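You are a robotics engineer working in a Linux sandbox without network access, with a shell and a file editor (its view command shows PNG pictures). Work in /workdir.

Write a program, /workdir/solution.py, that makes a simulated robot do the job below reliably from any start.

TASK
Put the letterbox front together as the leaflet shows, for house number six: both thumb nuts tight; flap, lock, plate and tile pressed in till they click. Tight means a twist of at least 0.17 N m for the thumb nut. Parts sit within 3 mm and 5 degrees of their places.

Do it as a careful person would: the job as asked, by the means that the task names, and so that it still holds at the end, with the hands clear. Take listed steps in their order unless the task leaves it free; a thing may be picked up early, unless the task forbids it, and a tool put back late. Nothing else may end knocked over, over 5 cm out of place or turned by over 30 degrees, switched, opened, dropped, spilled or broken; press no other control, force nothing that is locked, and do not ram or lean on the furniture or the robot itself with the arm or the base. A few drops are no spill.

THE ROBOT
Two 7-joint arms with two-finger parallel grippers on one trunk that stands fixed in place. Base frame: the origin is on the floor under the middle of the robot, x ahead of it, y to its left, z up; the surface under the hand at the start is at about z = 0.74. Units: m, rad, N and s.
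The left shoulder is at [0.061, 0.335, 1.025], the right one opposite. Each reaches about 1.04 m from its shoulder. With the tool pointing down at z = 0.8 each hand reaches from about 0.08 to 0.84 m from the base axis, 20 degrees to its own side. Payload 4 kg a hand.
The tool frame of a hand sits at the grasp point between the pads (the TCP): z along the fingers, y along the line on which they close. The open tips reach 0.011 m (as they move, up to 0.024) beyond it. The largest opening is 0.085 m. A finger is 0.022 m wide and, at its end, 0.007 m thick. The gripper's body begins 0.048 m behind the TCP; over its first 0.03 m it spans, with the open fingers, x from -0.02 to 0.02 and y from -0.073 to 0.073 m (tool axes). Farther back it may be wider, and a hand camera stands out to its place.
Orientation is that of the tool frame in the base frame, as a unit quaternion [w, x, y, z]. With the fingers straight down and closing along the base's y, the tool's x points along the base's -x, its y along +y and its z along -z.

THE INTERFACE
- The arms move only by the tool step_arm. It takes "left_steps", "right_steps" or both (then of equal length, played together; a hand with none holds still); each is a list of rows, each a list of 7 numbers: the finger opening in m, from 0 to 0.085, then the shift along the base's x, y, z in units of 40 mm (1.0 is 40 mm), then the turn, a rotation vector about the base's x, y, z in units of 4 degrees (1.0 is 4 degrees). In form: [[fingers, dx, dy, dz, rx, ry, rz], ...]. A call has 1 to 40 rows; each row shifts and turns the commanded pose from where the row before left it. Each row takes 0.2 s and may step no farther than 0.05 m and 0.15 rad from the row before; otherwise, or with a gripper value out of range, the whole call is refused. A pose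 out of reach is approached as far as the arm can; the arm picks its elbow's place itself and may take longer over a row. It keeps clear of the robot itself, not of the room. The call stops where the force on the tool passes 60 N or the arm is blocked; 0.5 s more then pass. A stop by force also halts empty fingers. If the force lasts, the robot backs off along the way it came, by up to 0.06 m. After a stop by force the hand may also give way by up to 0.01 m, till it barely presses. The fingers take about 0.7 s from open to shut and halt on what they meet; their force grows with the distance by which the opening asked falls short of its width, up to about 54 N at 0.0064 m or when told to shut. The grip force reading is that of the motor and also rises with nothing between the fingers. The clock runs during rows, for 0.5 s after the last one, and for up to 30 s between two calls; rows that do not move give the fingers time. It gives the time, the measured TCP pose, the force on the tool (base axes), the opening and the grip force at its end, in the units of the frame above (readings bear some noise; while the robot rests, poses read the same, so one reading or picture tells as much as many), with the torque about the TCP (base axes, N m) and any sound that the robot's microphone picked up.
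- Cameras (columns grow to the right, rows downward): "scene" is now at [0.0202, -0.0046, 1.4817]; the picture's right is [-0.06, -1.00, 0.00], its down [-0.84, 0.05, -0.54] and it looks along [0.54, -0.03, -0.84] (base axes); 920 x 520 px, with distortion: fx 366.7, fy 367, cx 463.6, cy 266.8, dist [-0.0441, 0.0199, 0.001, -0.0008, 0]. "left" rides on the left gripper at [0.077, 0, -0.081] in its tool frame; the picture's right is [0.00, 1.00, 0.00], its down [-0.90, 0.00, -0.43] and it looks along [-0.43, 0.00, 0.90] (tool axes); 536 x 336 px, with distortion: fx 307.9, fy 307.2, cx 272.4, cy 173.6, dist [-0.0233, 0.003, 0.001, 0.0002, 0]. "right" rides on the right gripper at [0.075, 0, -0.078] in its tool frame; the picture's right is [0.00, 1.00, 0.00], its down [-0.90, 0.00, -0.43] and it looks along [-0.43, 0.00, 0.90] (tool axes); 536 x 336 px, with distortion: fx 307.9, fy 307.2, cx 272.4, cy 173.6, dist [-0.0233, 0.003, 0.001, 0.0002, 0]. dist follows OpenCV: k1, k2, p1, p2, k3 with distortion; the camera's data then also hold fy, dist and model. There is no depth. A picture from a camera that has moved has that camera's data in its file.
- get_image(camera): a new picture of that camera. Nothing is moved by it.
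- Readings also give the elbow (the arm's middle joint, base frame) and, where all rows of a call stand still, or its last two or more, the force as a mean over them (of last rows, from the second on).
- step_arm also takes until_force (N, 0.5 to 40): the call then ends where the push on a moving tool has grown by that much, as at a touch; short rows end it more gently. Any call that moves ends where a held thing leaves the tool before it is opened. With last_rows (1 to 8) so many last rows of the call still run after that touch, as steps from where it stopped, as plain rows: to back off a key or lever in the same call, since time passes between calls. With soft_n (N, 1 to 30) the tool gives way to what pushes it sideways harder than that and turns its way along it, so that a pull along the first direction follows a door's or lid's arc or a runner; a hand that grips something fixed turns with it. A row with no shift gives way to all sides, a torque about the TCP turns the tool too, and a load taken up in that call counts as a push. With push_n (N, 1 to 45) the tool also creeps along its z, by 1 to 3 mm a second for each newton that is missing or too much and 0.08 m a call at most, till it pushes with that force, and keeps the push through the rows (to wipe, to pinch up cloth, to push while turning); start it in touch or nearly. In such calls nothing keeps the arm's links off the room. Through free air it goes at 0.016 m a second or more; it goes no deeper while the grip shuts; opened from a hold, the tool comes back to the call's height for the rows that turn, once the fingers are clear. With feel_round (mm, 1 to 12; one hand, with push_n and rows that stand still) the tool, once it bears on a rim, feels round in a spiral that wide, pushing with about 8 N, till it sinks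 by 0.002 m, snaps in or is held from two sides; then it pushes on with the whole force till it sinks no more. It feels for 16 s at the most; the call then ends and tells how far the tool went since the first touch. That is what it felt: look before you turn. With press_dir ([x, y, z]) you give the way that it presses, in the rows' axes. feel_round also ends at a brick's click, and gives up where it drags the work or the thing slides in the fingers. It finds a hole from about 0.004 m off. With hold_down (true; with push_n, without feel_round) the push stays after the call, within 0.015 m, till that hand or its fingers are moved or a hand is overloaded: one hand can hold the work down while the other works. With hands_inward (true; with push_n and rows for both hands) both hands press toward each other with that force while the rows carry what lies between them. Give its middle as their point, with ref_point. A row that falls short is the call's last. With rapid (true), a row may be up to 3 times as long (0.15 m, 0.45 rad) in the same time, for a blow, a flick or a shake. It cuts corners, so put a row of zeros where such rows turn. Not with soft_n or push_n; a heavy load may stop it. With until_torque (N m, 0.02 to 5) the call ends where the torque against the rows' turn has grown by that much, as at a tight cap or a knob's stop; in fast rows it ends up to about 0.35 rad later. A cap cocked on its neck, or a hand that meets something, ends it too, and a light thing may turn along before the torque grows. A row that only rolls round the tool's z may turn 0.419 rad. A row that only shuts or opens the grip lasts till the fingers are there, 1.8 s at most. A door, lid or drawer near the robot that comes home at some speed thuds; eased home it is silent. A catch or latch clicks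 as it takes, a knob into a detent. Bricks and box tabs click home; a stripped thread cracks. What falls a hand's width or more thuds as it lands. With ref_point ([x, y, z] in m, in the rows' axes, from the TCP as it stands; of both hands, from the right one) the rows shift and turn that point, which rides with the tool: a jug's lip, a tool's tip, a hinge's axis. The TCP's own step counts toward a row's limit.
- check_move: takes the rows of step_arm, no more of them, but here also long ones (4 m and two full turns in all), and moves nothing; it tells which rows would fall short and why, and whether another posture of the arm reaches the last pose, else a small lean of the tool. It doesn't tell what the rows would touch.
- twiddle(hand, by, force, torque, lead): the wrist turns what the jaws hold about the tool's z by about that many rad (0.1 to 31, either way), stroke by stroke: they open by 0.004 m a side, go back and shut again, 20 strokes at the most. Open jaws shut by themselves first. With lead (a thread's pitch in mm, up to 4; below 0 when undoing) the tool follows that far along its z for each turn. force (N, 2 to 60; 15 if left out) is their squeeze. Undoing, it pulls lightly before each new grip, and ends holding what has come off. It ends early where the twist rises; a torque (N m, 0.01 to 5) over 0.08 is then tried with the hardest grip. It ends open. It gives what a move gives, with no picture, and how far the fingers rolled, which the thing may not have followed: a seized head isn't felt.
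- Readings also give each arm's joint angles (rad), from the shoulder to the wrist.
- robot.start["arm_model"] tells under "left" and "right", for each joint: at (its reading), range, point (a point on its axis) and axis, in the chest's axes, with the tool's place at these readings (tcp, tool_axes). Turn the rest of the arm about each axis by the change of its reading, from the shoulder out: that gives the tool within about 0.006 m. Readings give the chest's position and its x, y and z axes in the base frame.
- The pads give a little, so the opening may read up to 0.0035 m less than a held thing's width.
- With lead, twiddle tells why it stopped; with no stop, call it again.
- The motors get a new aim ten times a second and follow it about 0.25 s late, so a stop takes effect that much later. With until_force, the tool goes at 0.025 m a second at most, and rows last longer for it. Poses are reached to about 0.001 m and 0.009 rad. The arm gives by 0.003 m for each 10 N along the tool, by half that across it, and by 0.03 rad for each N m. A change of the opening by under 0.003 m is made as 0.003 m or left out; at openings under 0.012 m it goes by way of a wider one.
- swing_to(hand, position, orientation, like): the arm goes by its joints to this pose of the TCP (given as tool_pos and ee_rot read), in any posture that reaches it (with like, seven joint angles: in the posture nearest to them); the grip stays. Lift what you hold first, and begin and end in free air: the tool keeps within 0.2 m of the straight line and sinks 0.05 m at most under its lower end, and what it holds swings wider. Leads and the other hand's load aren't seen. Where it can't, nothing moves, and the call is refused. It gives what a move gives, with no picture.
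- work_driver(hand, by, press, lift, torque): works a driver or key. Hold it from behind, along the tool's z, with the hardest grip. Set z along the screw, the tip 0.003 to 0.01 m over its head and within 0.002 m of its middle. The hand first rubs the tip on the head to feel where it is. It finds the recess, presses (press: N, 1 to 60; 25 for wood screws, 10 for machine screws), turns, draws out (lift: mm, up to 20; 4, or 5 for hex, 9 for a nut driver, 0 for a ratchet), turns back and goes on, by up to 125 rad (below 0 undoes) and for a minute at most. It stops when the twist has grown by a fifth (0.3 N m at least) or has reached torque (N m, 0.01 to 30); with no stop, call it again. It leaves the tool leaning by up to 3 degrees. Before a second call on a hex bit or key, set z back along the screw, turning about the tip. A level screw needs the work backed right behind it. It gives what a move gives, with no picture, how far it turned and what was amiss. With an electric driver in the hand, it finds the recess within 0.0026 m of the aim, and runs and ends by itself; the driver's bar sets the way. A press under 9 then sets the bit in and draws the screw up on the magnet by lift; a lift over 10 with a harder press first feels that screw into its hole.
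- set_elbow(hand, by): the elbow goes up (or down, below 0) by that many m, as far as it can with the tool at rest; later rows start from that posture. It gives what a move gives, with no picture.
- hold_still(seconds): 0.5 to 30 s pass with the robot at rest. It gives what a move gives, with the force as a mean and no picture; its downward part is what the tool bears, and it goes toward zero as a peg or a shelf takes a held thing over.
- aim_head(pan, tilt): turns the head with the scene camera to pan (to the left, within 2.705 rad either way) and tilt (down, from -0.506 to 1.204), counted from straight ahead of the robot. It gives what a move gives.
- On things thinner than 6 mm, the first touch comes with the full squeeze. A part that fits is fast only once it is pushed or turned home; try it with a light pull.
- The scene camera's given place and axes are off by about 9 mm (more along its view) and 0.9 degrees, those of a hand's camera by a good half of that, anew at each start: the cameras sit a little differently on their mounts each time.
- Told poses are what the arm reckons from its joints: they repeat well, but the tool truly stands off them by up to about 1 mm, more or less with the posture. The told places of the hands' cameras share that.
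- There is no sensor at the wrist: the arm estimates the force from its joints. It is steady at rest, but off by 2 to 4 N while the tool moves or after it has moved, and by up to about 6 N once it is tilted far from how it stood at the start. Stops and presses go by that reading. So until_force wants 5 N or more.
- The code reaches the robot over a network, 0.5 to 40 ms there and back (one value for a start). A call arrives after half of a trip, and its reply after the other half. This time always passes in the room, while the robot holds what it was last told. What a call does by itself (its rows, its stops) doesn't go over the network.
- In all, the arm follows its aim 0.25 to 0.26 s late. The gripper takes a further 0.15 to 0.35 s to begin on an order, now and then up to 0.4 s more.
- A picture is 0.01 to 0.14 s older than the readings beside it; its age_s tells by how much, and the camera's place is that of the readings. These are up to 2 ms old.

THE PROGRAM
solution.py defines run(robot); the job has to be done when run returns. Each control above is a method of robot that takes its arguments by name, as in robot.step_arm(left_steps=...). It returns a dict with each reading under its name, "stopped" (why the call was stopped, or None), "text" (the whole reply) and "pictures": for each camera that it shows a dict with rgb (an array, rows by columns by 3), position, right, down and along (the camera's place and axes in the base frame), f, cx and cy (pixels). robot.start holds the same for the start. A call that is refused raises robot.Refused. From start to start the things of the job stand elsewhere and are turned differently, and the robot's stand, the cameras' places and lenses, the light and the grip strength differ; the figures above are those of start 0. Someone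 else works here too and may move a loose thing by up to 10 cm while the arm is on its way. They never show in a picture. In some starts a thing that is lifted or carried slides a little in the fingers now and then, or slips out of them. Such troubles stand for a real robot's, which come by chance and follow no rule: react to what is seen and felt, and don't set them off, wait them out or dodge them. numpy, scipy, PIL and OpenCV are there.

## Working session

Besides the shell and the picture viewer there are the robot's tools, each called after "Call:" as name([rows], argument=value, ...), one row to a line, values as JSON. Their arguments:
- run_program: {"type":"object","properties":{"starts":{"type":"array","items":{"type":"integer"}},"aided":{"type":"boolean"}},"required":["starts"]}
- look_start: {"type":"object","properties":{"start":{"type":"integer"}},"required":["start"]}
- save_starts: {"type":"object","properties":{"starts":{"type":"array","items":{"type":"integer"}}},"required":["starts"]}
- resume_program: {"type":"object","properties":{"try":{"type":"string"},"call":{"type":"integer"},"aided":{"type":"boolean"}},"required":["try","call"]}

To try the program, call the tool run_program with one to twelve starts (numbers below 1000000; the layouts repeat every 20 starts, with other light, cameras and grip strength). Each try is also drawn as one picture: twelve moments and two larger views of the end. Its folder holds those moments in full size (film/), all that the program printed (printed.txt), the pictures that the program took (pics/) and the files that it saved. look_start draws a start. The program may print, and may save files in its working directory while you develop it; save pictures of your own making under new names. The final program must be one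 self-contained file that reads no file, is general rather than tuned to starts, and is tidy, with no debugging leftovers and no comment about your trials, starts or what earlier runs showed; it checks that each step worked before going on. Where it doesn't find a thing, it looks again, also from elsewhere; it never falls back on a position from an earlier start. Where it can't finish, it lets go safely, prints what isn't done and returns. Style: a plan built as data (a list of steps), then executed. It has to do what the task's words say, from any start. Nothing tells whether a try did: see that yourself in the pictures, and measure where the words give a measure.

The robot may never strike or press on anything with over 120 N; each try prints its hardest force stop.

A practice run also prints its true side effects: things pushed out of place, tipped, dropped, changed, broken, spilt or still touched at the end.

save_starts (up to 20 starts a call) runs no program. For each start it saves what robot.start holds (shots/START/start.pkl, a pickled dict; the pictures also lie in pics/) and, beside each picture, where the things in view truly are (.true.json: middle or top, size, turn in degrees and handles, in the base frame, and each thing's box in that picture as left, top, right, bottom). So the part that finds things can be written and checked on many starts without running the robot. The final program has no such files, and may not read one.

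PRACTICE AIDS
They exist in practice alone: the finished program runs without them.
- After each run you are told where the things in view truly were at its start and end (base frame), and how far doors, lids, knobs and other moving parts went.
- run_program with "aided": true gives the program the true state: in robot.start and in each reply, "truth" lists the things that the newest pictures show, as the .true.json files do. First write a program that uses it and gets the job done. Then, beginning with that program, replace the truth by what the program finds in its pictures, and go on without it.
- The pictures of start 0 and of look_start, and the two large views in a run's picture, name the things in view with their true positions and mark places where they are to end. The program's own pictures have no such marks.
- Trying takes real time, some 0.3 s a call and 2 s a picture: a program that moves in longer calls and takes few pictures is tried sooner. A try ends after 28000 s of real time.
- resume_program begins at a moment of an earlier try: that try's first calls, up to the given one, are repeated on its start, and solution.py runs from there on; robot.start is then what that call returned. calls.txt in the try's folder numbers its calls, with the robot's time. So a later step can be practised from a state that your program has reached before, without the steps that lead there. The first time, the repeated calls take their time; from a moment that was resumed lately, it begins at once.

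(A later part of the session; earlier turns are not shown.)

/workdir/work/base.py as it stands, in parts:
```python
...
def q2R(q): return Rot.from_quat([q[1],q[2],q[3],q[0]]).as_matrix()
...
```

```bash
cd /workdir; python3 - <<'E'
import pickle,cv2,numpy as np,sys
sys.path.insert(0,'work')
from base import *
np.set_printoptions(suppress=True,precision=3,linewidth=200)
for s in range(20):
    st=pickle.load(open(f'shots/{s}/start.pkl','rb'))
    o=[]
    for h in('left','right'):
        p=st['pictures'][h]; R=q2R(st[h+'_ee_rot']); C=np.array([p['right'],p['down'],p['along']]).T
        M=R.T@C
        o+=[(R.T@(p['position']-st[h+'_tool_pos'])*1000).round(1),M[:,2].round(3),M[:,0].round(3)[[0,2]],p['f']]
    p=st['pictures']['scene']
    print(s,*o,p['f'],p['rgb'].shape[:2],st['pictures']['left']['rgb'].shape[:2],np.round(st['left_joint angles'],1),np.round(st['right_joint angles'],1))
def L(n): return pickle.load(open(f'runs/004_start0/{n}.pkl','rb'))['pic']['rgb'][:,:,::-1]
Z=lambda a,f:cv2.resize(a,None,fx=f,fy=f,interpolation=cv2.INTER_CUBIC)
g=lambda a:(255*(a/255.)**0.6).astype(np.uint8)
cv2.imwrite('work/a.png',g(np.vstack([np.hstack([L(f'fing_{w}') for w in ws]) for ws in((85,55,40),(25,12,0))])))
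cv2.imwrite('work/b.png',np.hstack([Z(g(L('scene_b')[60:300,190:390]),3),Z(g(L('scene_c')[60:300,190:390]),3),Z(L('lock_0')[110:230,200:340],6)]))
E
```

```text
0 [ 77.5   0.1 -81.4] [-0.433 -0.     0.901] [0. 0.] 307.9 [ 75.2  -0.3 -78.8] [-0.433 -0.     0.902] [-0.001 -0.   ] 307.9 366.7 (520, 920) (336, 536) [ 0.1  0.6 -0.6  1.2  0.3  1.4  2.5] [ 2.1 -0.7  1.4  1.6  0.7  1.6  2.4]
1 [ 76.7  -0.4 -81.3] [-0.43  -0.     0.903] [0. 0.] 307.9 [ 76.5   0.2 -82.7] [-0.429  0.001  0.903] [ 0.002 -0.   ] 307.9 395.1 (520, 920) (336, 536) [ 0.1  0.3 -0.6  1.4  0.2  1.5  2.5] [-0.7  0.5 -1.3  1.4  0.5  1.6  2.6]
2 [ 77.3  -0.4 -81.6] [-0.429  0.001  0.903] [ 0.001 -0.001] 307.9 [ 76.7  -0.1 -82.2] [-0.428  0.     0.904] [0.001 0.   ] 307.9 355.8 (520, 920) (336, 536) [ 0.1  0.3 -0.5  1.5  0.2  1.4  2.5] [-0.8  0.6 -1.5  1.5  0.6  1.6  2.5]
3 [ 77.7   0.3 -81.9] [-0.43   0.     0.903] [-0. -0.] 307.9 [ 76.8  -0.1 -82.8] [-0.429  0.     0.903] [-0.001 -0.   ] 307.9 369.8 (520, 920) (336, 536) [ 0.1  0.4 -0.6  1.4  0.2  1.4  2.4] [-0.5  0.6 -1.1  1.5  0.5  1.3  2.4]
4 [ 77.   -0.5 -81.5] [-0.432 -0.001  0.902] [0.001 0.001] 307.9 [ 76.9   0.1 -82.4] [-0.431 -0.001  0.902] [0.    0.002] 307.9 330.8 (520, 920) (336, 536) [-0.1  0.3 -0.7  1.5  0.2  1.4  2.5] [-0.1  0.5 -0.7  1.3  0.3  1.4  2.5]
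5 [ 77.4   0.1 -81.7] [-0.43  -0.     0.903] [-0.002 -0.001] 307.9 [ 76.7   0.1 -82.1] [-0.431  0.     0.903] [-0.001 -0.001] 307.9 384.1 (520, 920) (336, 536) [-0.3  0.5 -0.9  1.4  0.4  1.4  2.5] [-0.   0.5 -0.7  1.3  0.3  1.4  2.5]
6 [ 76.7   0.5 -81.5] [-0.431  0.     0.902] [-0.002 -0.001] 307.9 [ 77.3  -0.1 -82.6] [-0.43   0.001  0.903] [-0.001 -0.001] 307.9 346.4 (520, 920) (336, 536) [ 0.   0.3 -0.6  1.4  0.2  1.5  2.5] [-0.8  0.6 -1.5  1.6  0.6  1.5  2.4]
7 [ 76.5   0.1 -81.7] [-0.429  0.     0.903] [ 0.001 -0.   ] 307.9 [ 77.1   0.  -82.4] [-0.431  0.     0.903] [-0.001 -0.001] 307.9 444.3 (520, 920) (336, 536) [ 0.7  0.3 -0.1  1.5  0.   1.3  2.4] [ 0.7  0.3  1.2  1.6 -0.2  1.4 -2.6]
8 [ 77.2   0.3 -81.4] [-0.431 -0.001  0.902] [0.    0.001] 307.9 [ 76.8  -0.2 -82.2] [-0.429  0.001  0.903] [ 0.001 -0.   ] 307.9 426.4 (520, 920) (336, 536) [ 0.8  0.4 -0.   1.5  0.   1.3  2.3] [-0.9  0.5 -1.5  1.5  0.6  1.6  2.5]
9 [ 77.   -0.2 -81.8] [-0.43  -0.     0.903] [0.001 0.   ] 307.9 [ 76.6  -0.2 -82.4] [-0.43   0.     0.903] [0.001 0.   ] 307.9 440.7 (520, 920) (336, 536) [-0.1  0.3 -0.7  1.4  0.2  1.5  2.5] [-0.2  0.3 -0.8  1.5  0.2  1.5  2.5]
10 [ 76.7   0.3 -81.5] [-0.432  0.001  0.902] [ 0.    -0.001] 307.9 [ 77.2  -0.1 -82. ] [-0.431  0.002  0.902] [ 0.002 -0.001] 307.9 359.7 (520, 920) (336, 536) [ 0.   0.4 -0.7  1.4  0.3  1.4  2.4] [-0.9  0.6 -1.5  1.5  0.6  1.6  2.5]
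11 [ 77.    0.2 -81.4] [-0.43  -0.001  0.903] [0.001 0.001] 307.9 [ 77.   -0.1 -82.6] [-0.43  -0.     0.903] [0.001 0.001] 307.9 427.8 (520, 920) (336, 536) [-0.3  0.5 -0.8  1.4  0.4  1.4  2.7] [-0.4  0.6 -1.1  1.4  0.5  1.4  2.4]
12 [ 76.4  -0.4 -81.4] [-0.431 -0.     0.903] [0.001 0.001] 307.9 [ 76.5   0.  -82.8] [-0.43   0.     0.903] [0.002 0.001] 307.9 421.2 (520, 920) (336, 536) [-0.1  0.5 -0.7  1.3  0.3  1.4  2.6] [-0.2  0.6 -0.9  1.4  0.4  1.4  2.5]
13 [ 76.8   0.3 -81.5] [-0.431 -0.002  0.902] [-0.001  0.002] 307.9 [ 77.3   0.4 -82.1] [-0.431 -0.001  0.902] [-0.001  0.001] 307.9 435.0 (520, 920) (336, 536) [-0.2  0.4 -0.6  1.5  0.3  1.3  2.7] [-0.2  0.5 -0.9  1.4  0.4  1.4  2.5]
14 [ 76.8  -0.5 -81.7] [-0.43   0.     0.903] [-0.  0.] 307.9 [ 76.7   0.1 -82.4] [-0.429  0.001  0.903] [ 0.    -0.001] 307.9 413.7 (520, 920) (336, 536) [ 0.3  0.4 -0.3  1.3  0.1  1.4  2.5] [-0.7  0.6 -1.4  1.5  0.6  1.5  2.4]
15 [ 76.7   0.7 -81.1] [-0.43   0.     0.903] [0.001 0.   ] 307.9 [ 76.9  -0.5 -82.4] [-0.43   0.     0.903] [0.001 0.   ] 307.9 412.1 (520, 920) (336, 536) [-0.2  0.5 -0.8  1.4  0.4  1.3  2.5] [-0.8  0.7 -1.5  1.6  0.7  1.5  2.4]
16 [ 77.5  -0.2 -81.4] [-0.431  0.001  0.902] [-0.    -0.002] 307.9 [ 76.6   0.2 -82.5] [-0.431  0.001  0.902] [-0.001 -0.001] 307.9 348.8 (520, 920) (336, 536) [-0.1  0.4 -0.8  1.5  0.3  1.4  2.4] [-0.7  0.7 -1.3  1.5  0.6  1.4  2.6]
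17 [ 77.    0.7 -81.7] [-0.429 -0.     0.903] [0.001 0.   ] 307.9 [ 77.   -0.2 -82.6] [-0.429  0.     0.903] [0.002 0.   ] 307.9 353.5 (520, 920) (336, 536) [ 0.   0.4 -0.7  1.5  0.3  1.4  2.4] [-0.6  0.6 -1.4  1.5  0.6  1.5  2.4]
18 [ 77.6  -0.1 -81.4] [-0.43  -0.001  0.903] [-0.001  0.001] 307.9 [ 76.8  -0.1 -82.8] [-0.43   0.     0.903] [0.001 0.   ] 307.9 391.6 (520, 920) (336, 536) [ 0.1  0.3 -0.5  1.4  0.1  1.5  2.6] [ 0.   0.3 -0.6  1.4  0.2  1.5  2.5]
19 [ 77.1   0.2 -81.6] [-0.43  -0.001  0.903] [0.001 0.001] 307.9 [ 77.1  -0.3 -82.4] [-0.431  0.     0.902] [0.001 0.   ] 307.9 441.3 (520, 920) (336, 536) [ 0.8  0.4  1.2  1.5 -0.4  1.5 -2.7] [ 0.4  0.4 -0.3  1.3  0.1  1.4  2.5]
```

View /workdir/work/a.png

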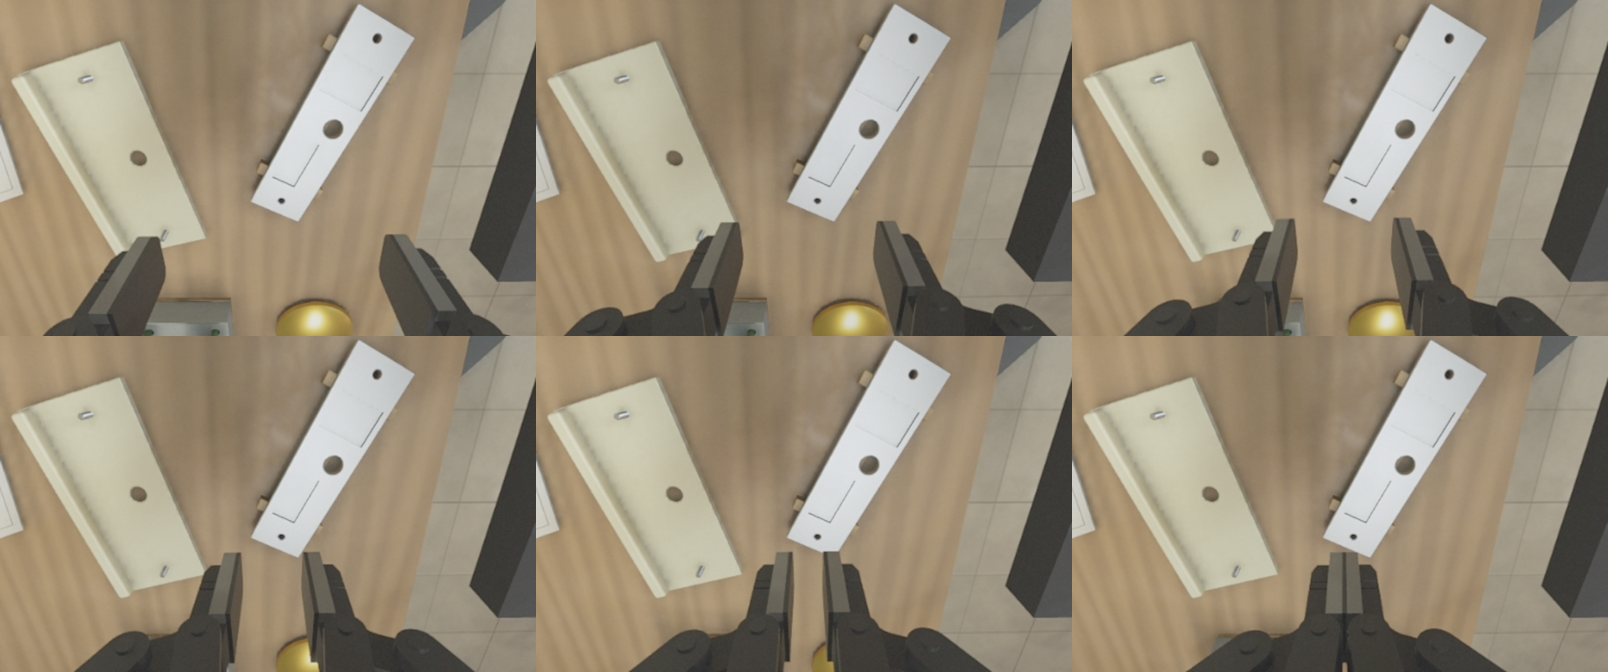

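View /workdir/work/b.png

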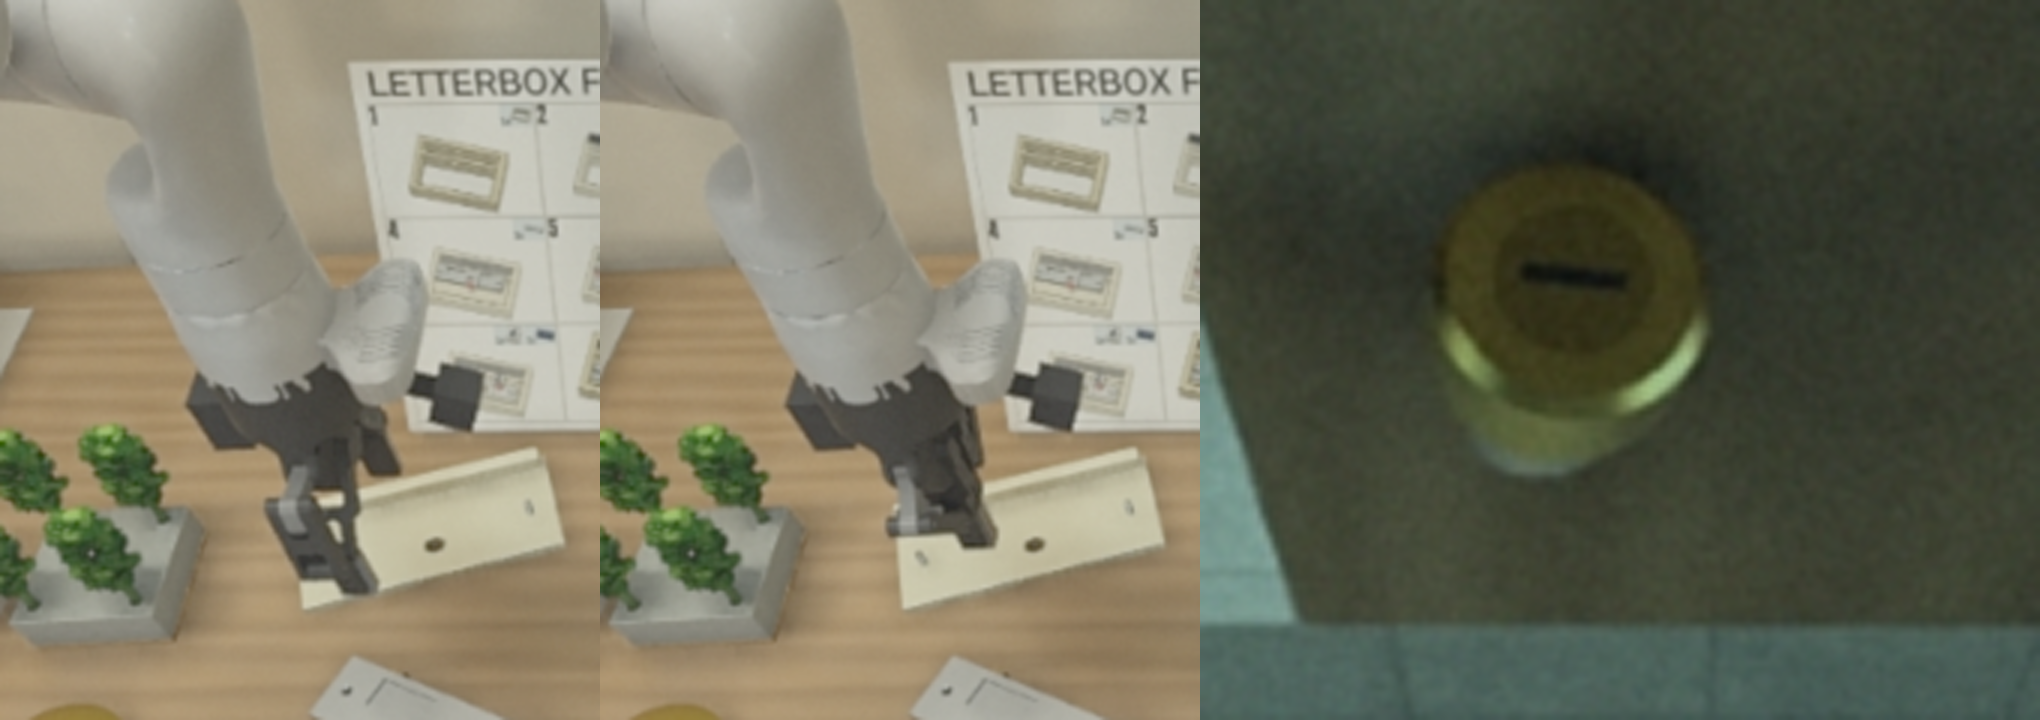

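```bash
cd /workdir; cat > work/v0.py <<'E'
import numpy as np, cv2, pickle
from scipy.spatial.transform import Rotation as Rot
from scipy.optimize import least_squares
np.set_printoptions(suppress=True,precision=2,linewidth=200)
def pose(p=(0,0,0),r=(0,0,0)):
    T=np.eye(4); T[:3,:3]=Rot.from_rotvec(np.radians(r)).as_matrix(); T[:3,3]=p; return T
def app(T,P): return np.asarray(P)@T[:3,:3].T+T[:3,3]
inv=np.linalg.inv
class View:
    def __init__(s,pic):
        s.rgb=pic['rgb']; s.img=cv2.GaussianBlur(pic['rgb'].astype(np.float32),(0,0),0.6)
        s.told=np.eye(4); s.told[:3,:3]=Rot.from_matrix(np.array([pic['right'],pic['down'],pic['along']]).T).as_matrix(); s.told[:3,3]=np.array(pic['position'])*1000
        s.T=s.told; s.f=np.array([pic['f'],pic['fy']]); s.c=np.array([pic['cx'],pic['cy']]); s.d=pic['dist']
    def pix(s,Q):
        x,y=Q[...,0]/Q[...,2],Q[...,1]/Q[...,2]; k1,k2,p1,p2,k3=s.d; r=x*x+y*y; g=1+r*(k1+r*(k2+r*k3))
        return np.stack([x*g+2*p1*x*y+p2*(r+2*x*x),y*g+p1*(r+2*y*y)+2*p2*x*y],-1)*s.f+s.c
    def project(s,P): return s.pix(app(inv(s.T),P))
    def top(s,T,w,h,res):
        X,Y=np.meshgrid(np.arange(-w/2,w/2+1e-6,res),-np.arange(-h/2,h/2+1e-6,res))
        u=s.project(app(T,np.stack([X,Y,0*X],-1))).astype(np.float32)
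        return cv2.remap(s.rgb,u[...,0],u[...,1],cv2.INTER_CUBIC)
def load(run,n):
    d=pickle.load(open(f'/workdir/runs/{run}/{n}.pkl','rb')); v=View(d['pic']); v.last=d['last']; v.truth=d.get('truth'); return v
def rect(cx,cy,w,h,z,n=(40,16)):
    P=[];T=[]
    for sg in(-1,1):
        for t in np.linspace(-.46,.46,n[0]): P.append([cx+t*w,cy+sg*h/2,z]);T.append([1,0,0])
        for t in np.linspace(-.42,.42,n[1]): P.append([cx+sg*w/2,cy+t*h,z]);T.append([0,1,0])
    return np.hstack([P,T])
def circ(cx,cy,d,z,n=24):
    a=np.arange(n)*2*np.pi/n; return np.c_[cx+d/2*np.cos(a),cy+d/2*np.sin(a),0*a+z,-np.sin(a),np.cos(a),0*a]
def find(v,M,E,reach):
    u=v.pix(app(M,E[:,:3])); t=v.pix(app(M,E[:,:3]+.2*E[:,3:]))-u; t/=np.linalg.norm(t,axis=1)[:,None]; n=np.c_[-t[:,1],t[:,0]]
    s=np.arange(-reach-1,reach+1.01,.5)
    pr=0
    for k in(-1,0,1):
        g=(u[:,None]+s[None,:,None]*n[:,None]+k*t[:,None]).astype(np.float32)
        pr=pr+cv2.remap(v.img,g[...,0],g[...,1],cv2.INTER_CUBIC)/3
    G=np.linalg.norm(pr[:,2:]-pr[:,:-2],axis=2); s=s[1:-1]
    pk=(G[:,1:-1]>=G[:,2:])&(G[:,1:-1]>G[:,:-2])
    sc=G[:,1:-1]*pk*np.exp(-.5*(s[1:-1]/reach)**2); i=sc.argmax(1)+1; r=np.arange(len(u))
    a,b,c=G[r,i-1],G[r,i],G[r,i+1]; off=s[i]+.25*(a-c)/np.minimum(a-2*b+c,-1e-6)
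    H,W=v.img.shape[:2]
    ok=(sc.max(1)>4)&(u[:,0]>4)&(u[:,0]<W-4)&(u[:,1]>4)&(u[:,1]<H-4)&~((u[:,1]>230)&(abs(abs(u[:,0]-272)-150)<90))
    return u+off[:,None]*n,n,ok
def solve(views,fn,x0,reaches=(10,8,6,4,3,2,2),prior=None):
    x=np.array(x0,float)
    for reach in reaches:
        obs=[find(v,M,E,reach) for v,(M,E) in zip(views,fn(x))]
        def res(x):
            r=[((v.pix(app(M,E[:,:3]))-q)*n).sum(1)[ok] for v,(M,E),(q,n,ok) in zip(views,fn(x),obs)]
            if prior is not None: r.append((x-x0)/prior*0.3)
            return np.concatenate(r)
        o=least_squares(res,x,loss='cauchy',f_scale=reach/5,max_nfev=15); x=o.x
    print('med',np.median(abs(o.fun)),len(o.fun))
    return x
def draw(v,M,E,z=2):
    im=cv2.resize((255*(v.rgb[:,:,::-1]/255.)**.7).astype(np.uint8),None,fx=z,fy=z,interpolation=cv2.INTER_CUBIC)
    for p in v.pix(app(M,E[:,:3])): cv2.circle(im,tuple(int(k) for k in np.round((p+.5)*z-.5)),1,(0,0,255),-1)
    return im
E
cat > work/meas.py <<'E'
from v0 import *
for pre,ks in(('frame',range(10)),('rframe',range(4))):
    vs=[load('004_start0',f'{pre}_{k}') for k in ks]
    def model(g): return np.vstack([rect(0,0,g[0],g[1],34),rect(0,g[2],g[3],g[4],34),rect(0,g[5],g[6],g[7],34,(40,6))])
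    def fn(x):
        D=pose(x[:3],x[3:6]); O=pose(x[6:9],[0,0,x[9]]); E=model(x[10:])
        return [(inv(v.told@D)@O,E) for v in vs]
    x0=np.array([0,0,0,0,0,0,534,-20,740,-93, 250,182,-21,216,104,60,215,31.])
    x=solve(vs,fn,x0,prior=np.r_[[5]*3,[1]*3,[3]*3,1,[.01]*2,[.01]*6],reaches=(10,8,6))
    pr=np.r_[[50]*10,[.001]*2,[50]*6]
    x=solve(vs,fn,x,prior=pr,reaches=(5,4,3,2,2)); print(x); np.save(f'/workdir/work/cal_{pre}.npy',x)
    for v,(M,E) in zip(vs,fn(x)):
        y=solve([v],lambda y:[(M@pose(y[:3],y[3:]),E)],np.zeros(6),reaches=(3,2,2)); print('   ',y)
    if pre=='frame': cv2.imwrite('/workdir/work/a.png',np.vstack([np.hstack([draw(vs[k],*fn(x)[k],z=1.7) for k in kk]) for kk in((0,3),(5,8))]))
E
cd work; time python3 meas.py | grep -v ^med
```

```text
[  0.68  -0.02  -4.13   0.38   0.02   0.61 534.07 -19.45 739.33 -93.62 249.99 182.   -22.14 215.64 103.53  57.95 215.63  31.57]
    [ 0.12 -0.17  0.11 -0.01  0.15  0.01]
    [ 0.26  0.65  0.16  0.12  0.04 -0.03]
    [-0.16 -0.03  0.28  0.14  0.03  0.  ]
    [ 0.09 -0.19  0.03  0.1  -0.01 -0.01]
    [-0.05 -0.07 -0.2  -0.07 -0.01  0.02]
    [-0.52  0.11 -0.13  0.19  0.09  0.02]
    [ 0.1   0.04 -0.2   0.1  -0.14 -0.01]
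    [-0.06  0.16 -0.06  0.19 -0.09 -0.03]
    [ 0.03 -0.05  0.09  0.15  0.05  0.03]
    [-0.05  0.13  0.18  0.23 -0.03 -0.02]
[ -10.63  174.08 -367.85   -0.31    1.41   -2.33  535.32  -24.19 1152.69  -90.98  249.98  182.02  -20.93  214.53  110.67   62.81  214.34   24.46]
    [ 0.17 -0.08 -0.94 -0.35  1.92  0.24]
    [ 0.01  0.16 -0.42  0.39  0.02  0.03]
    [-0.32 -0.04  0.1  -0.08  0.03  0.01]
    [ 0.18 -0.03  0.09 -0.06  0.01 -0.01]
real	0m2.456s
user	0m4.301s
sys	0m0.136s
```

View /workdir/work/a.png

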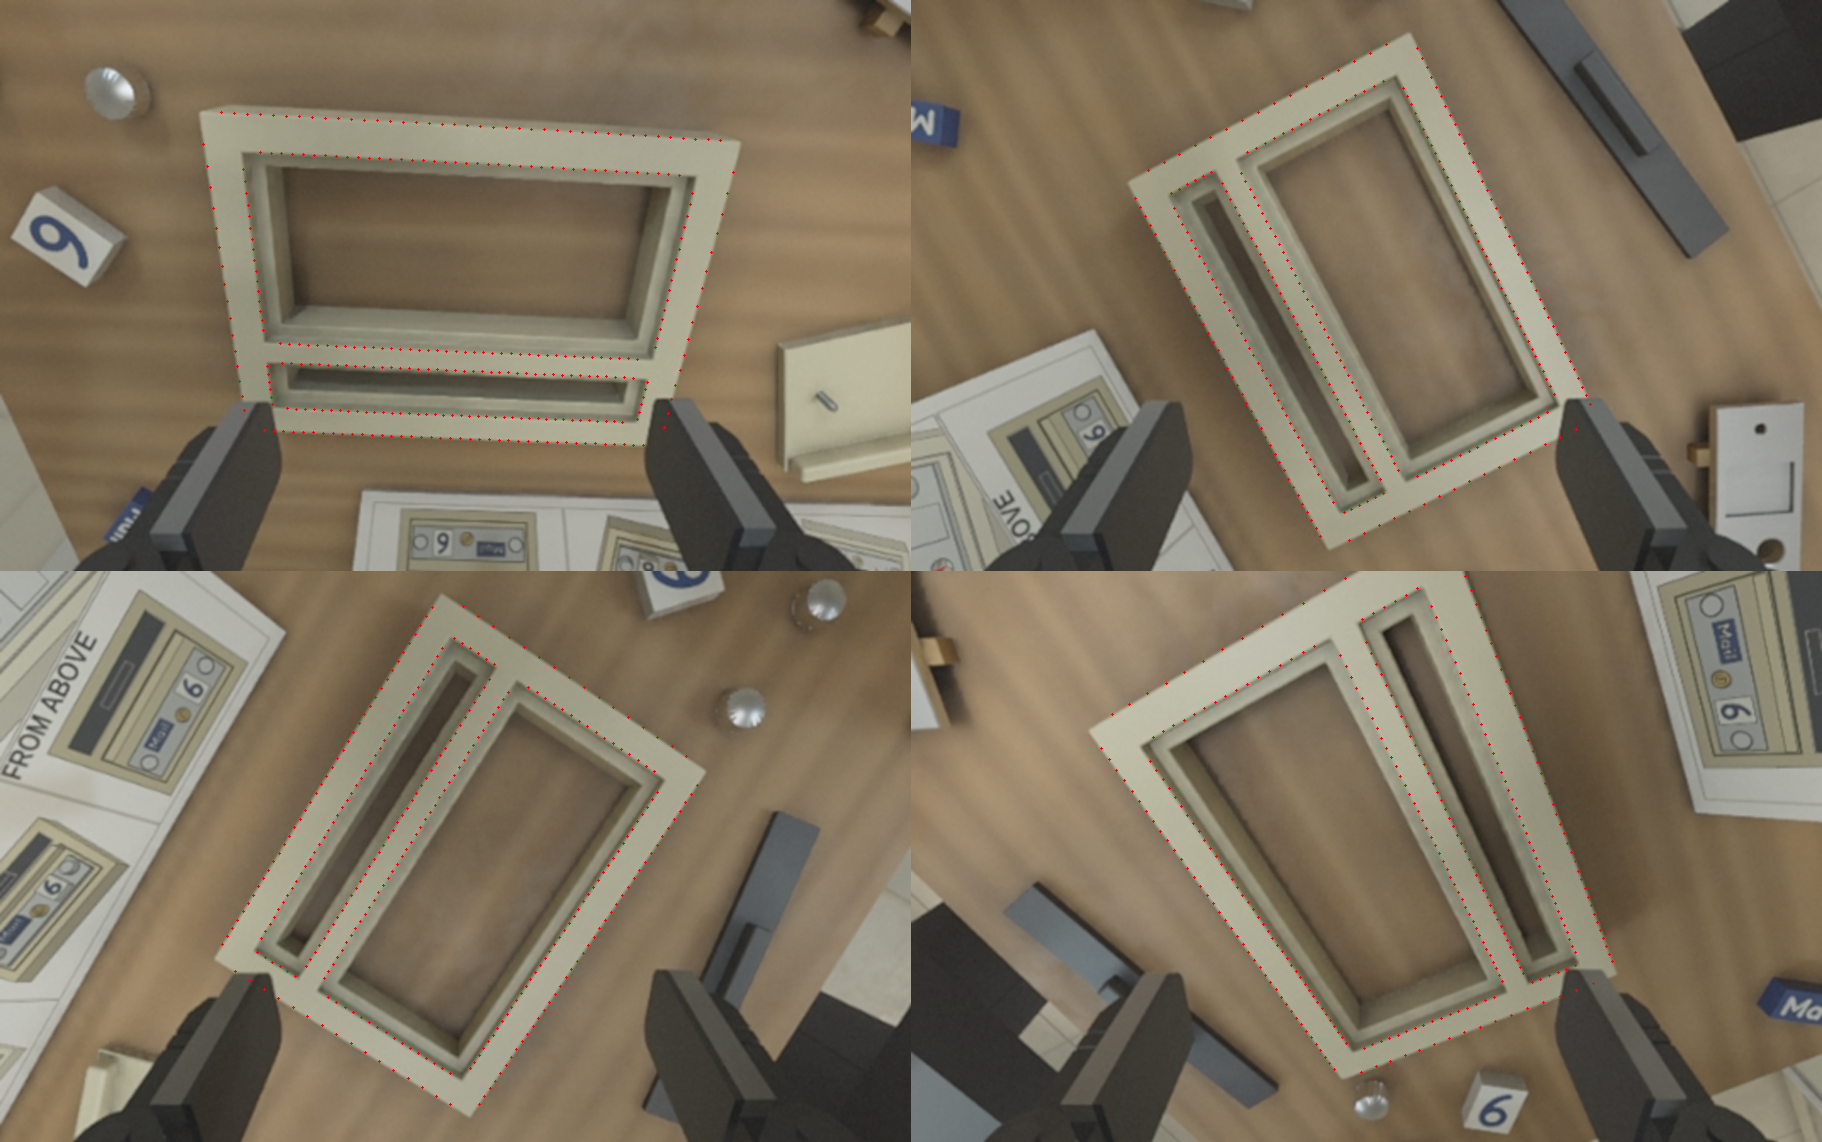

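```bash
cd /workdir/work; cat > meas2.py <<'E'
from v0 import *
c=np.load('cal_frame.npy'); D=pose(c[:3],c[3:6])
def go(pre,ks,model,p0,g0,name,show,D=D,extra=[],reaches=(8,6,4,3,2,2)):
    vs=[load('004_start0',f'{pre}_{k}') for k in ks]+[load('003_start0',e) for e in extra]
    def fn(x):
        O=pose(x[:3],[0,0,x[3]]); E=model(x[4:]); return [(inv(v.told@D)@O,E) for v in vs]
    x0=np.r_[p0,g0]
    x=solve(vs,fn,x0,prior=np.r_[[3]*3,1,[.01]*len(g0)],reaches=(10,6,4))
    x=solve(vs,fn,x,prior=np.r_[[3]*3,1,[3]*len(g0)],reaches=reaches); print(name,x)
    return vs,x,[draw(vs[k],*fn(x)[k],z=1.7) for k in show]
vs,x,a=go('hatch',range(6),lambda g:np.vstack([rect(0,0,g[0],g[1],6),circ(g[2],g[3],g[4],6),rect(0,g[5],g[6],g[7],g[8],(40,3))]),[602,293,739.3,-75],[214,102,3,-20,17,44,208,13,26],'hatch',(1,2),extra=['hatch_top','hatch_obl'])
vs,x,b=go('panel',range(6),lambda g:np.vstack([rect(0,0,g[0],g[1],8),circ(g[2],g[3],g[4],8),circ(g[5],g[6],g[7],8),circ(g[8],g[9],g[7],8),rect(*g[10:14],8,(14,8)),rect(*g[14:18],8,(10,12))]),[402,253,751.3,-117],[202,56,3,-8,19,-86,0,8,86,0,-41,8,51,25,46,0,35,45],'panel',(0,4),extra=['panel_top','panel_obl'])
cv2.imwrite('a.png',np.vstack([np.hstack(a),np.hstack(b)]))
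vs,x,b=go('frame',range(10),lambda g:np.vstack([rect(0,0,250,182,34),rect(0,-22,g[0],g[1],g[2]),rect(0,58,g[3],g[4],g[5],(40,3))]),c[6:10],[201,89,27,201,19,28],'frame',(0,4),reaches=(4,3,2,2))
E
python3 meas2.py | grep -v ^med
```

```text
hatch [601.82 293.92 743.   -75.51 214.33 102.28   3.02 -20.1   16.88  41.48 206.91  12.36  20.51]
panel [ 401.31  253.5   752.37 -117.22  201.14   55.27    3.19   -8.13   18.7   -85.8    -0.21    7.25   86.08   -0.13  -41.02    8.06   50.83   24.86   46.13    2.64   34.84   50.08]
frame [534.03 -19.44 739.39 -93.61 200.15  88.07  26.13 200.13  15.92  26.32]
```

View /workdir/work/a.png

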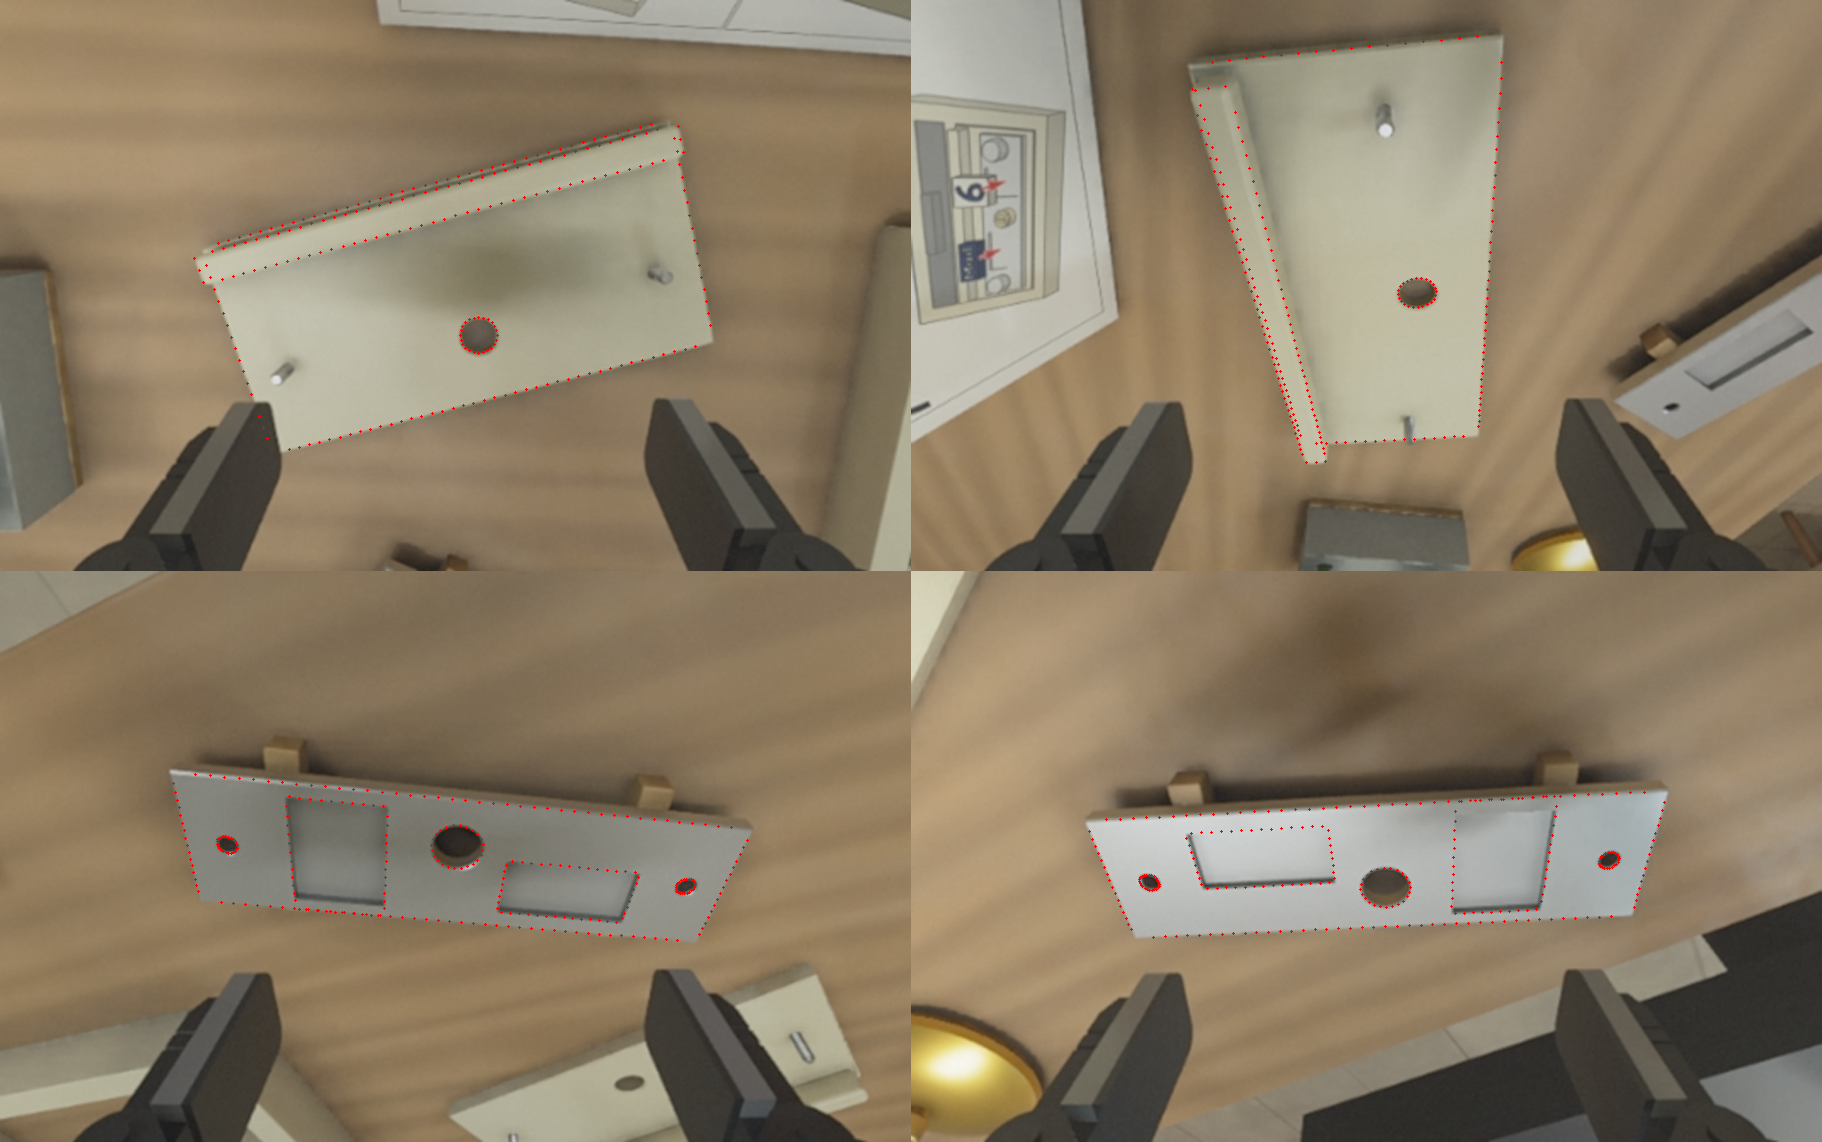

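```bash
cd /workdir/work; cat > meas3.py <<'E'
from v0 import *
c=np.load('cal_frame.npy'); D=pose(c[:3],c[3:6])
H=pose([601.82,293.92,741],[0,0,-75.51]); P=pose([401.31,253.5,752.37],[0,0,-117.22])
def crop(n,T,p,E,run='004_start0',r=28,z=8,D=D):
    v=load(run,n); M=inv(v.told@D)@T; u=np.round(v.pix(app(M,np.array(p,float)))).astype(int)
    im=cv2.resize((255*(np.pad(v.rgb,((r,r),(r,r),(0,0)))[u[1]:u[1]+2*r,u[0]:u[0]+2*r,::-1]/255.)**.7).astype(np.uint8),None,fx=z,fy=z,interpolation=cv2.INTER_CUBIC)
    for q in v.pix(app(M,E[:,:3])): cv2.circle(im,tuple(int(k) for k in np.round((q-u+r+.5)*z-.5)),1,(0,0,255),-1)
    return im
if __name__=='__main__':
    E=np.vstack([circ(s*86,-12,6,z,12) for s in(-1,1) for z in(8,24)]+[rect(0,42,208,14,z,(80,8)) for z in(8,26)]+[rect(0,0,214,102,z,(80,40)) for z in(0,8)])
    a=[crop('hatch_0',H,[86,-12,15],E),crop('hatch_2',H,[86,-12,15],E),crop('hatch_2',H,[104,42,15],E),crop('hatch_4',H,[-104,42,15],E)]
    E=np.vstack([rect(46,0,35,45,z,(20,20)) for z in(5,8)]+[rect(-41,8,51,25,z,(20,20)) for z in(5,8)]+[circ(3,-8,19,8),circ(86,0,7.2,8,10),circ(-86,0,7.2,8,10),rect(0,0,202,56,8,(80,30)),rect(0,0,202,56,0,(80,30))])
    b=[crop('panel_0',P,[55,-18,8],E),crop('panel_0',P,[-60,4,8],E),crop('panel_0',P,[3,-8,8],E),crop('panel_4',P,[90,10,8],E)]
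    cv2.imwrite('a.png',np.vstack([np.hstack(a),np.hstack(b)]))
E
python3 meas3.py
```

```text
(no output)
```

View /workdir/work/a.png

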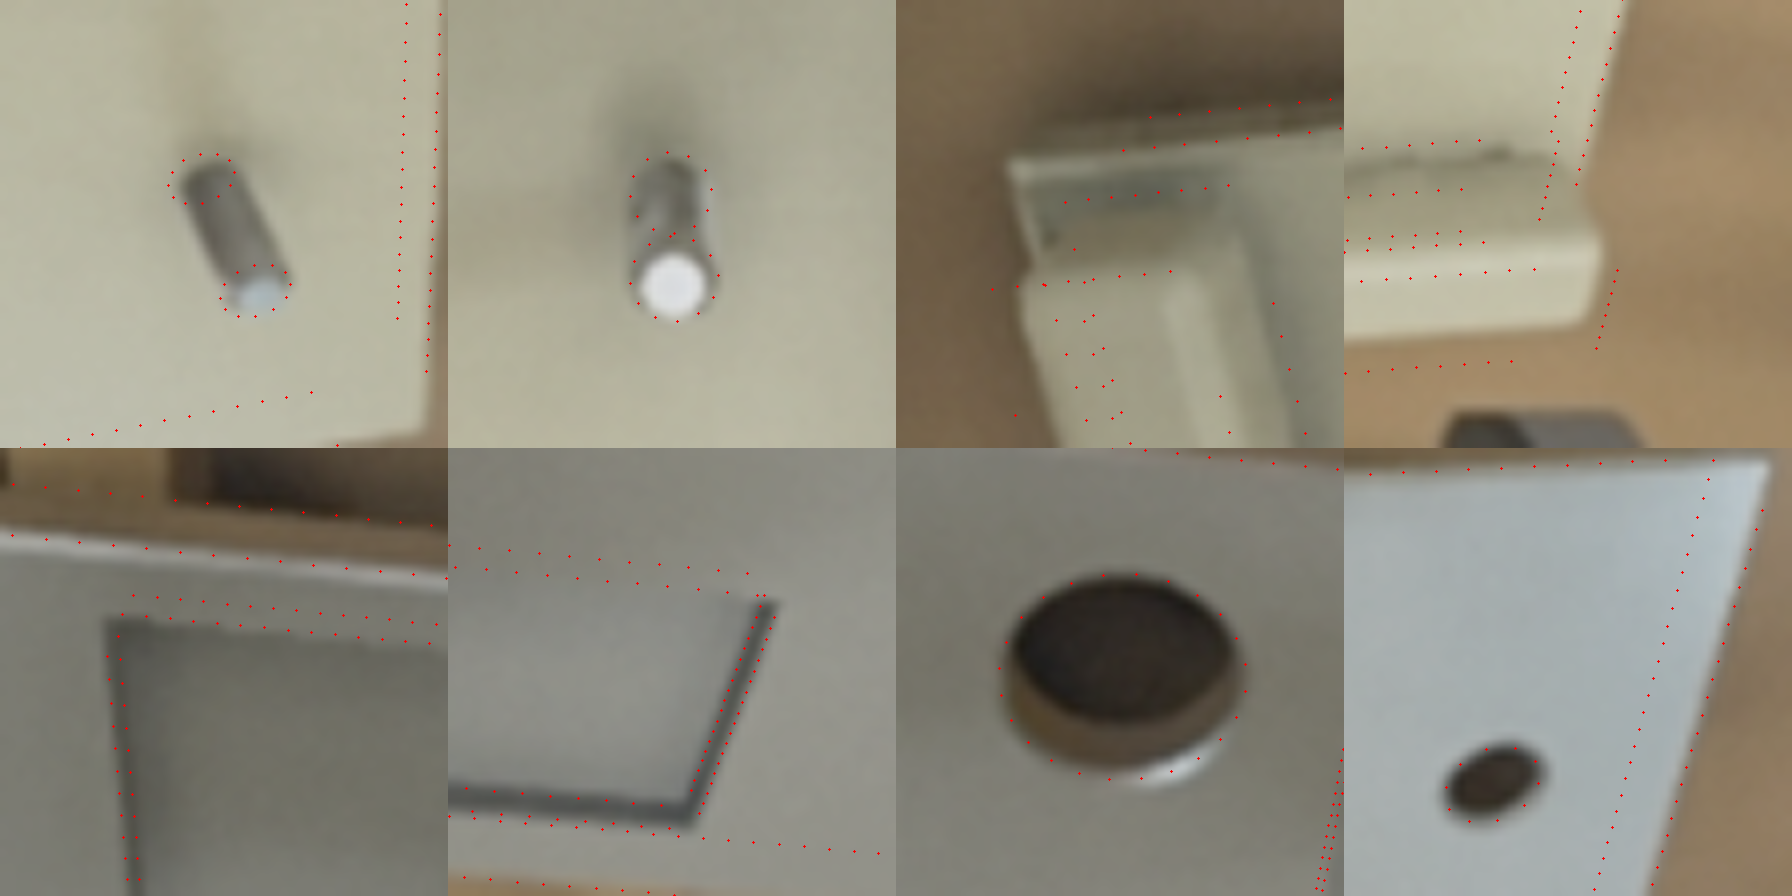

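```bash
cd /workdir/work; cat > meas4.py <<'E'
from v0 import *
from meas3 import crop
vs=[load('004_start0',f'rframe_{k}') for k in range(4)]+[load('004_start0',f'flap_{k}') for k in range(6)]
EF=np.vstack([rect(0,0,250,182,34),rect(0,-22,215.6,103.6,34),rect(0,58,215.6,31.6,34,(40,6))])
def fn(x):
    D=pose(x[:3],x[3:6]); O=pose(x[6:9],[0,0,x[9]]); F=pose(x[10:13],[0,0,x[13]]); g=x[14:]
    E=np.vstack([rect(0,0,214,30,g[0],(40,8)),rect(0,0,g[1],g[2],21,(16,4))])
    return [(inv(v.told@D)@O,EF) for v in vs[:4]]+[(inv(v.told@D)@F,E) for v in vs[4:]]
x0=np.array([0,0,0,0,0,0,534,-19.5,740,-93.5,345,-45,740,-82,6,68,10.])
x=solve(vs,fn,x0,prior=np.r_[[5]*3,[.5]*3,1,1,.01,.2,1,1,.01,.5,.01,.01,.01],reaches=(10,8,6,4))
x=solve(vs,fn,x,prior=np.r_[[5]*3,[.5]*3,1,1,.01,.2,1,1,.01,.5,3,3,3],reaches=(4,3,2,2)); print(x); np.save('cal_r.npy',x)
D=pose(x[:3],x[3:6]); F=pose(x[10:13],[0,0,x[13]])
E=np.vstack([rect(0,0,214,30,z,(80,12)) for z in(0,x[14])]+[rect(0,0,70,12,z,(30,6)) for z in(x[14],21)])
a=[crop('flap_2',F,[32,0,15],E,D=D),crop('flap_2',F,[-32,0,15],E,D=D),crop('flap_4',F,[-32,0,15],E,D=D),crop('flap_4',F,[100,0,5],E,D=D)]
N=pose([421,-267,740]); E=np.vstack([circ(0,0,25,z) for z in(0,17)])
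b=[crop('nut_obl',N,[0,0,10],E,D=D,run='003_start0',r=32,z=7),crop('nut_top',N,[0,0,10],E,D=D,run='003_start0',r=32,z=7)]
def top(n,T,run): 
    v=load(run,n); v.T=v.told@D; im=np.ascontiguousarray(v.top(T,56,56,.125)[:448,:448,::-1]); im=(255*(im/255.)**.7).astype(np.uint8)
    for k in range(-25,26,5):
        for l in range(-25,26,5): cv2.circle(im,(224+8*k,224+8*l),1,(0,0,255),-1)
    return im
b+=[top('plate_0',pose([722,-261,755],[0,0,-40]),'004_start0'),top('tile_top',pose([504,-238,755],[0,0,-43]),'003_start0')]
cv2.imwrite('a.png',np.vstack([np.hstack(a),np.hstack(b)]))
cv2.imwrite('b.png',top('lock_top',pose([316,-252,750],[0,0,-99]),'003_start0'))
E
python3 meas4.py | grep -v ^med
```

```text
[ -2.15  -9.5   -8.52  -2.01  -0.48   0.67 534.83 -24.35 755.76 -94.31 348.86 -51.19 740.   -83.21   6.9   68.81  12.66]
```

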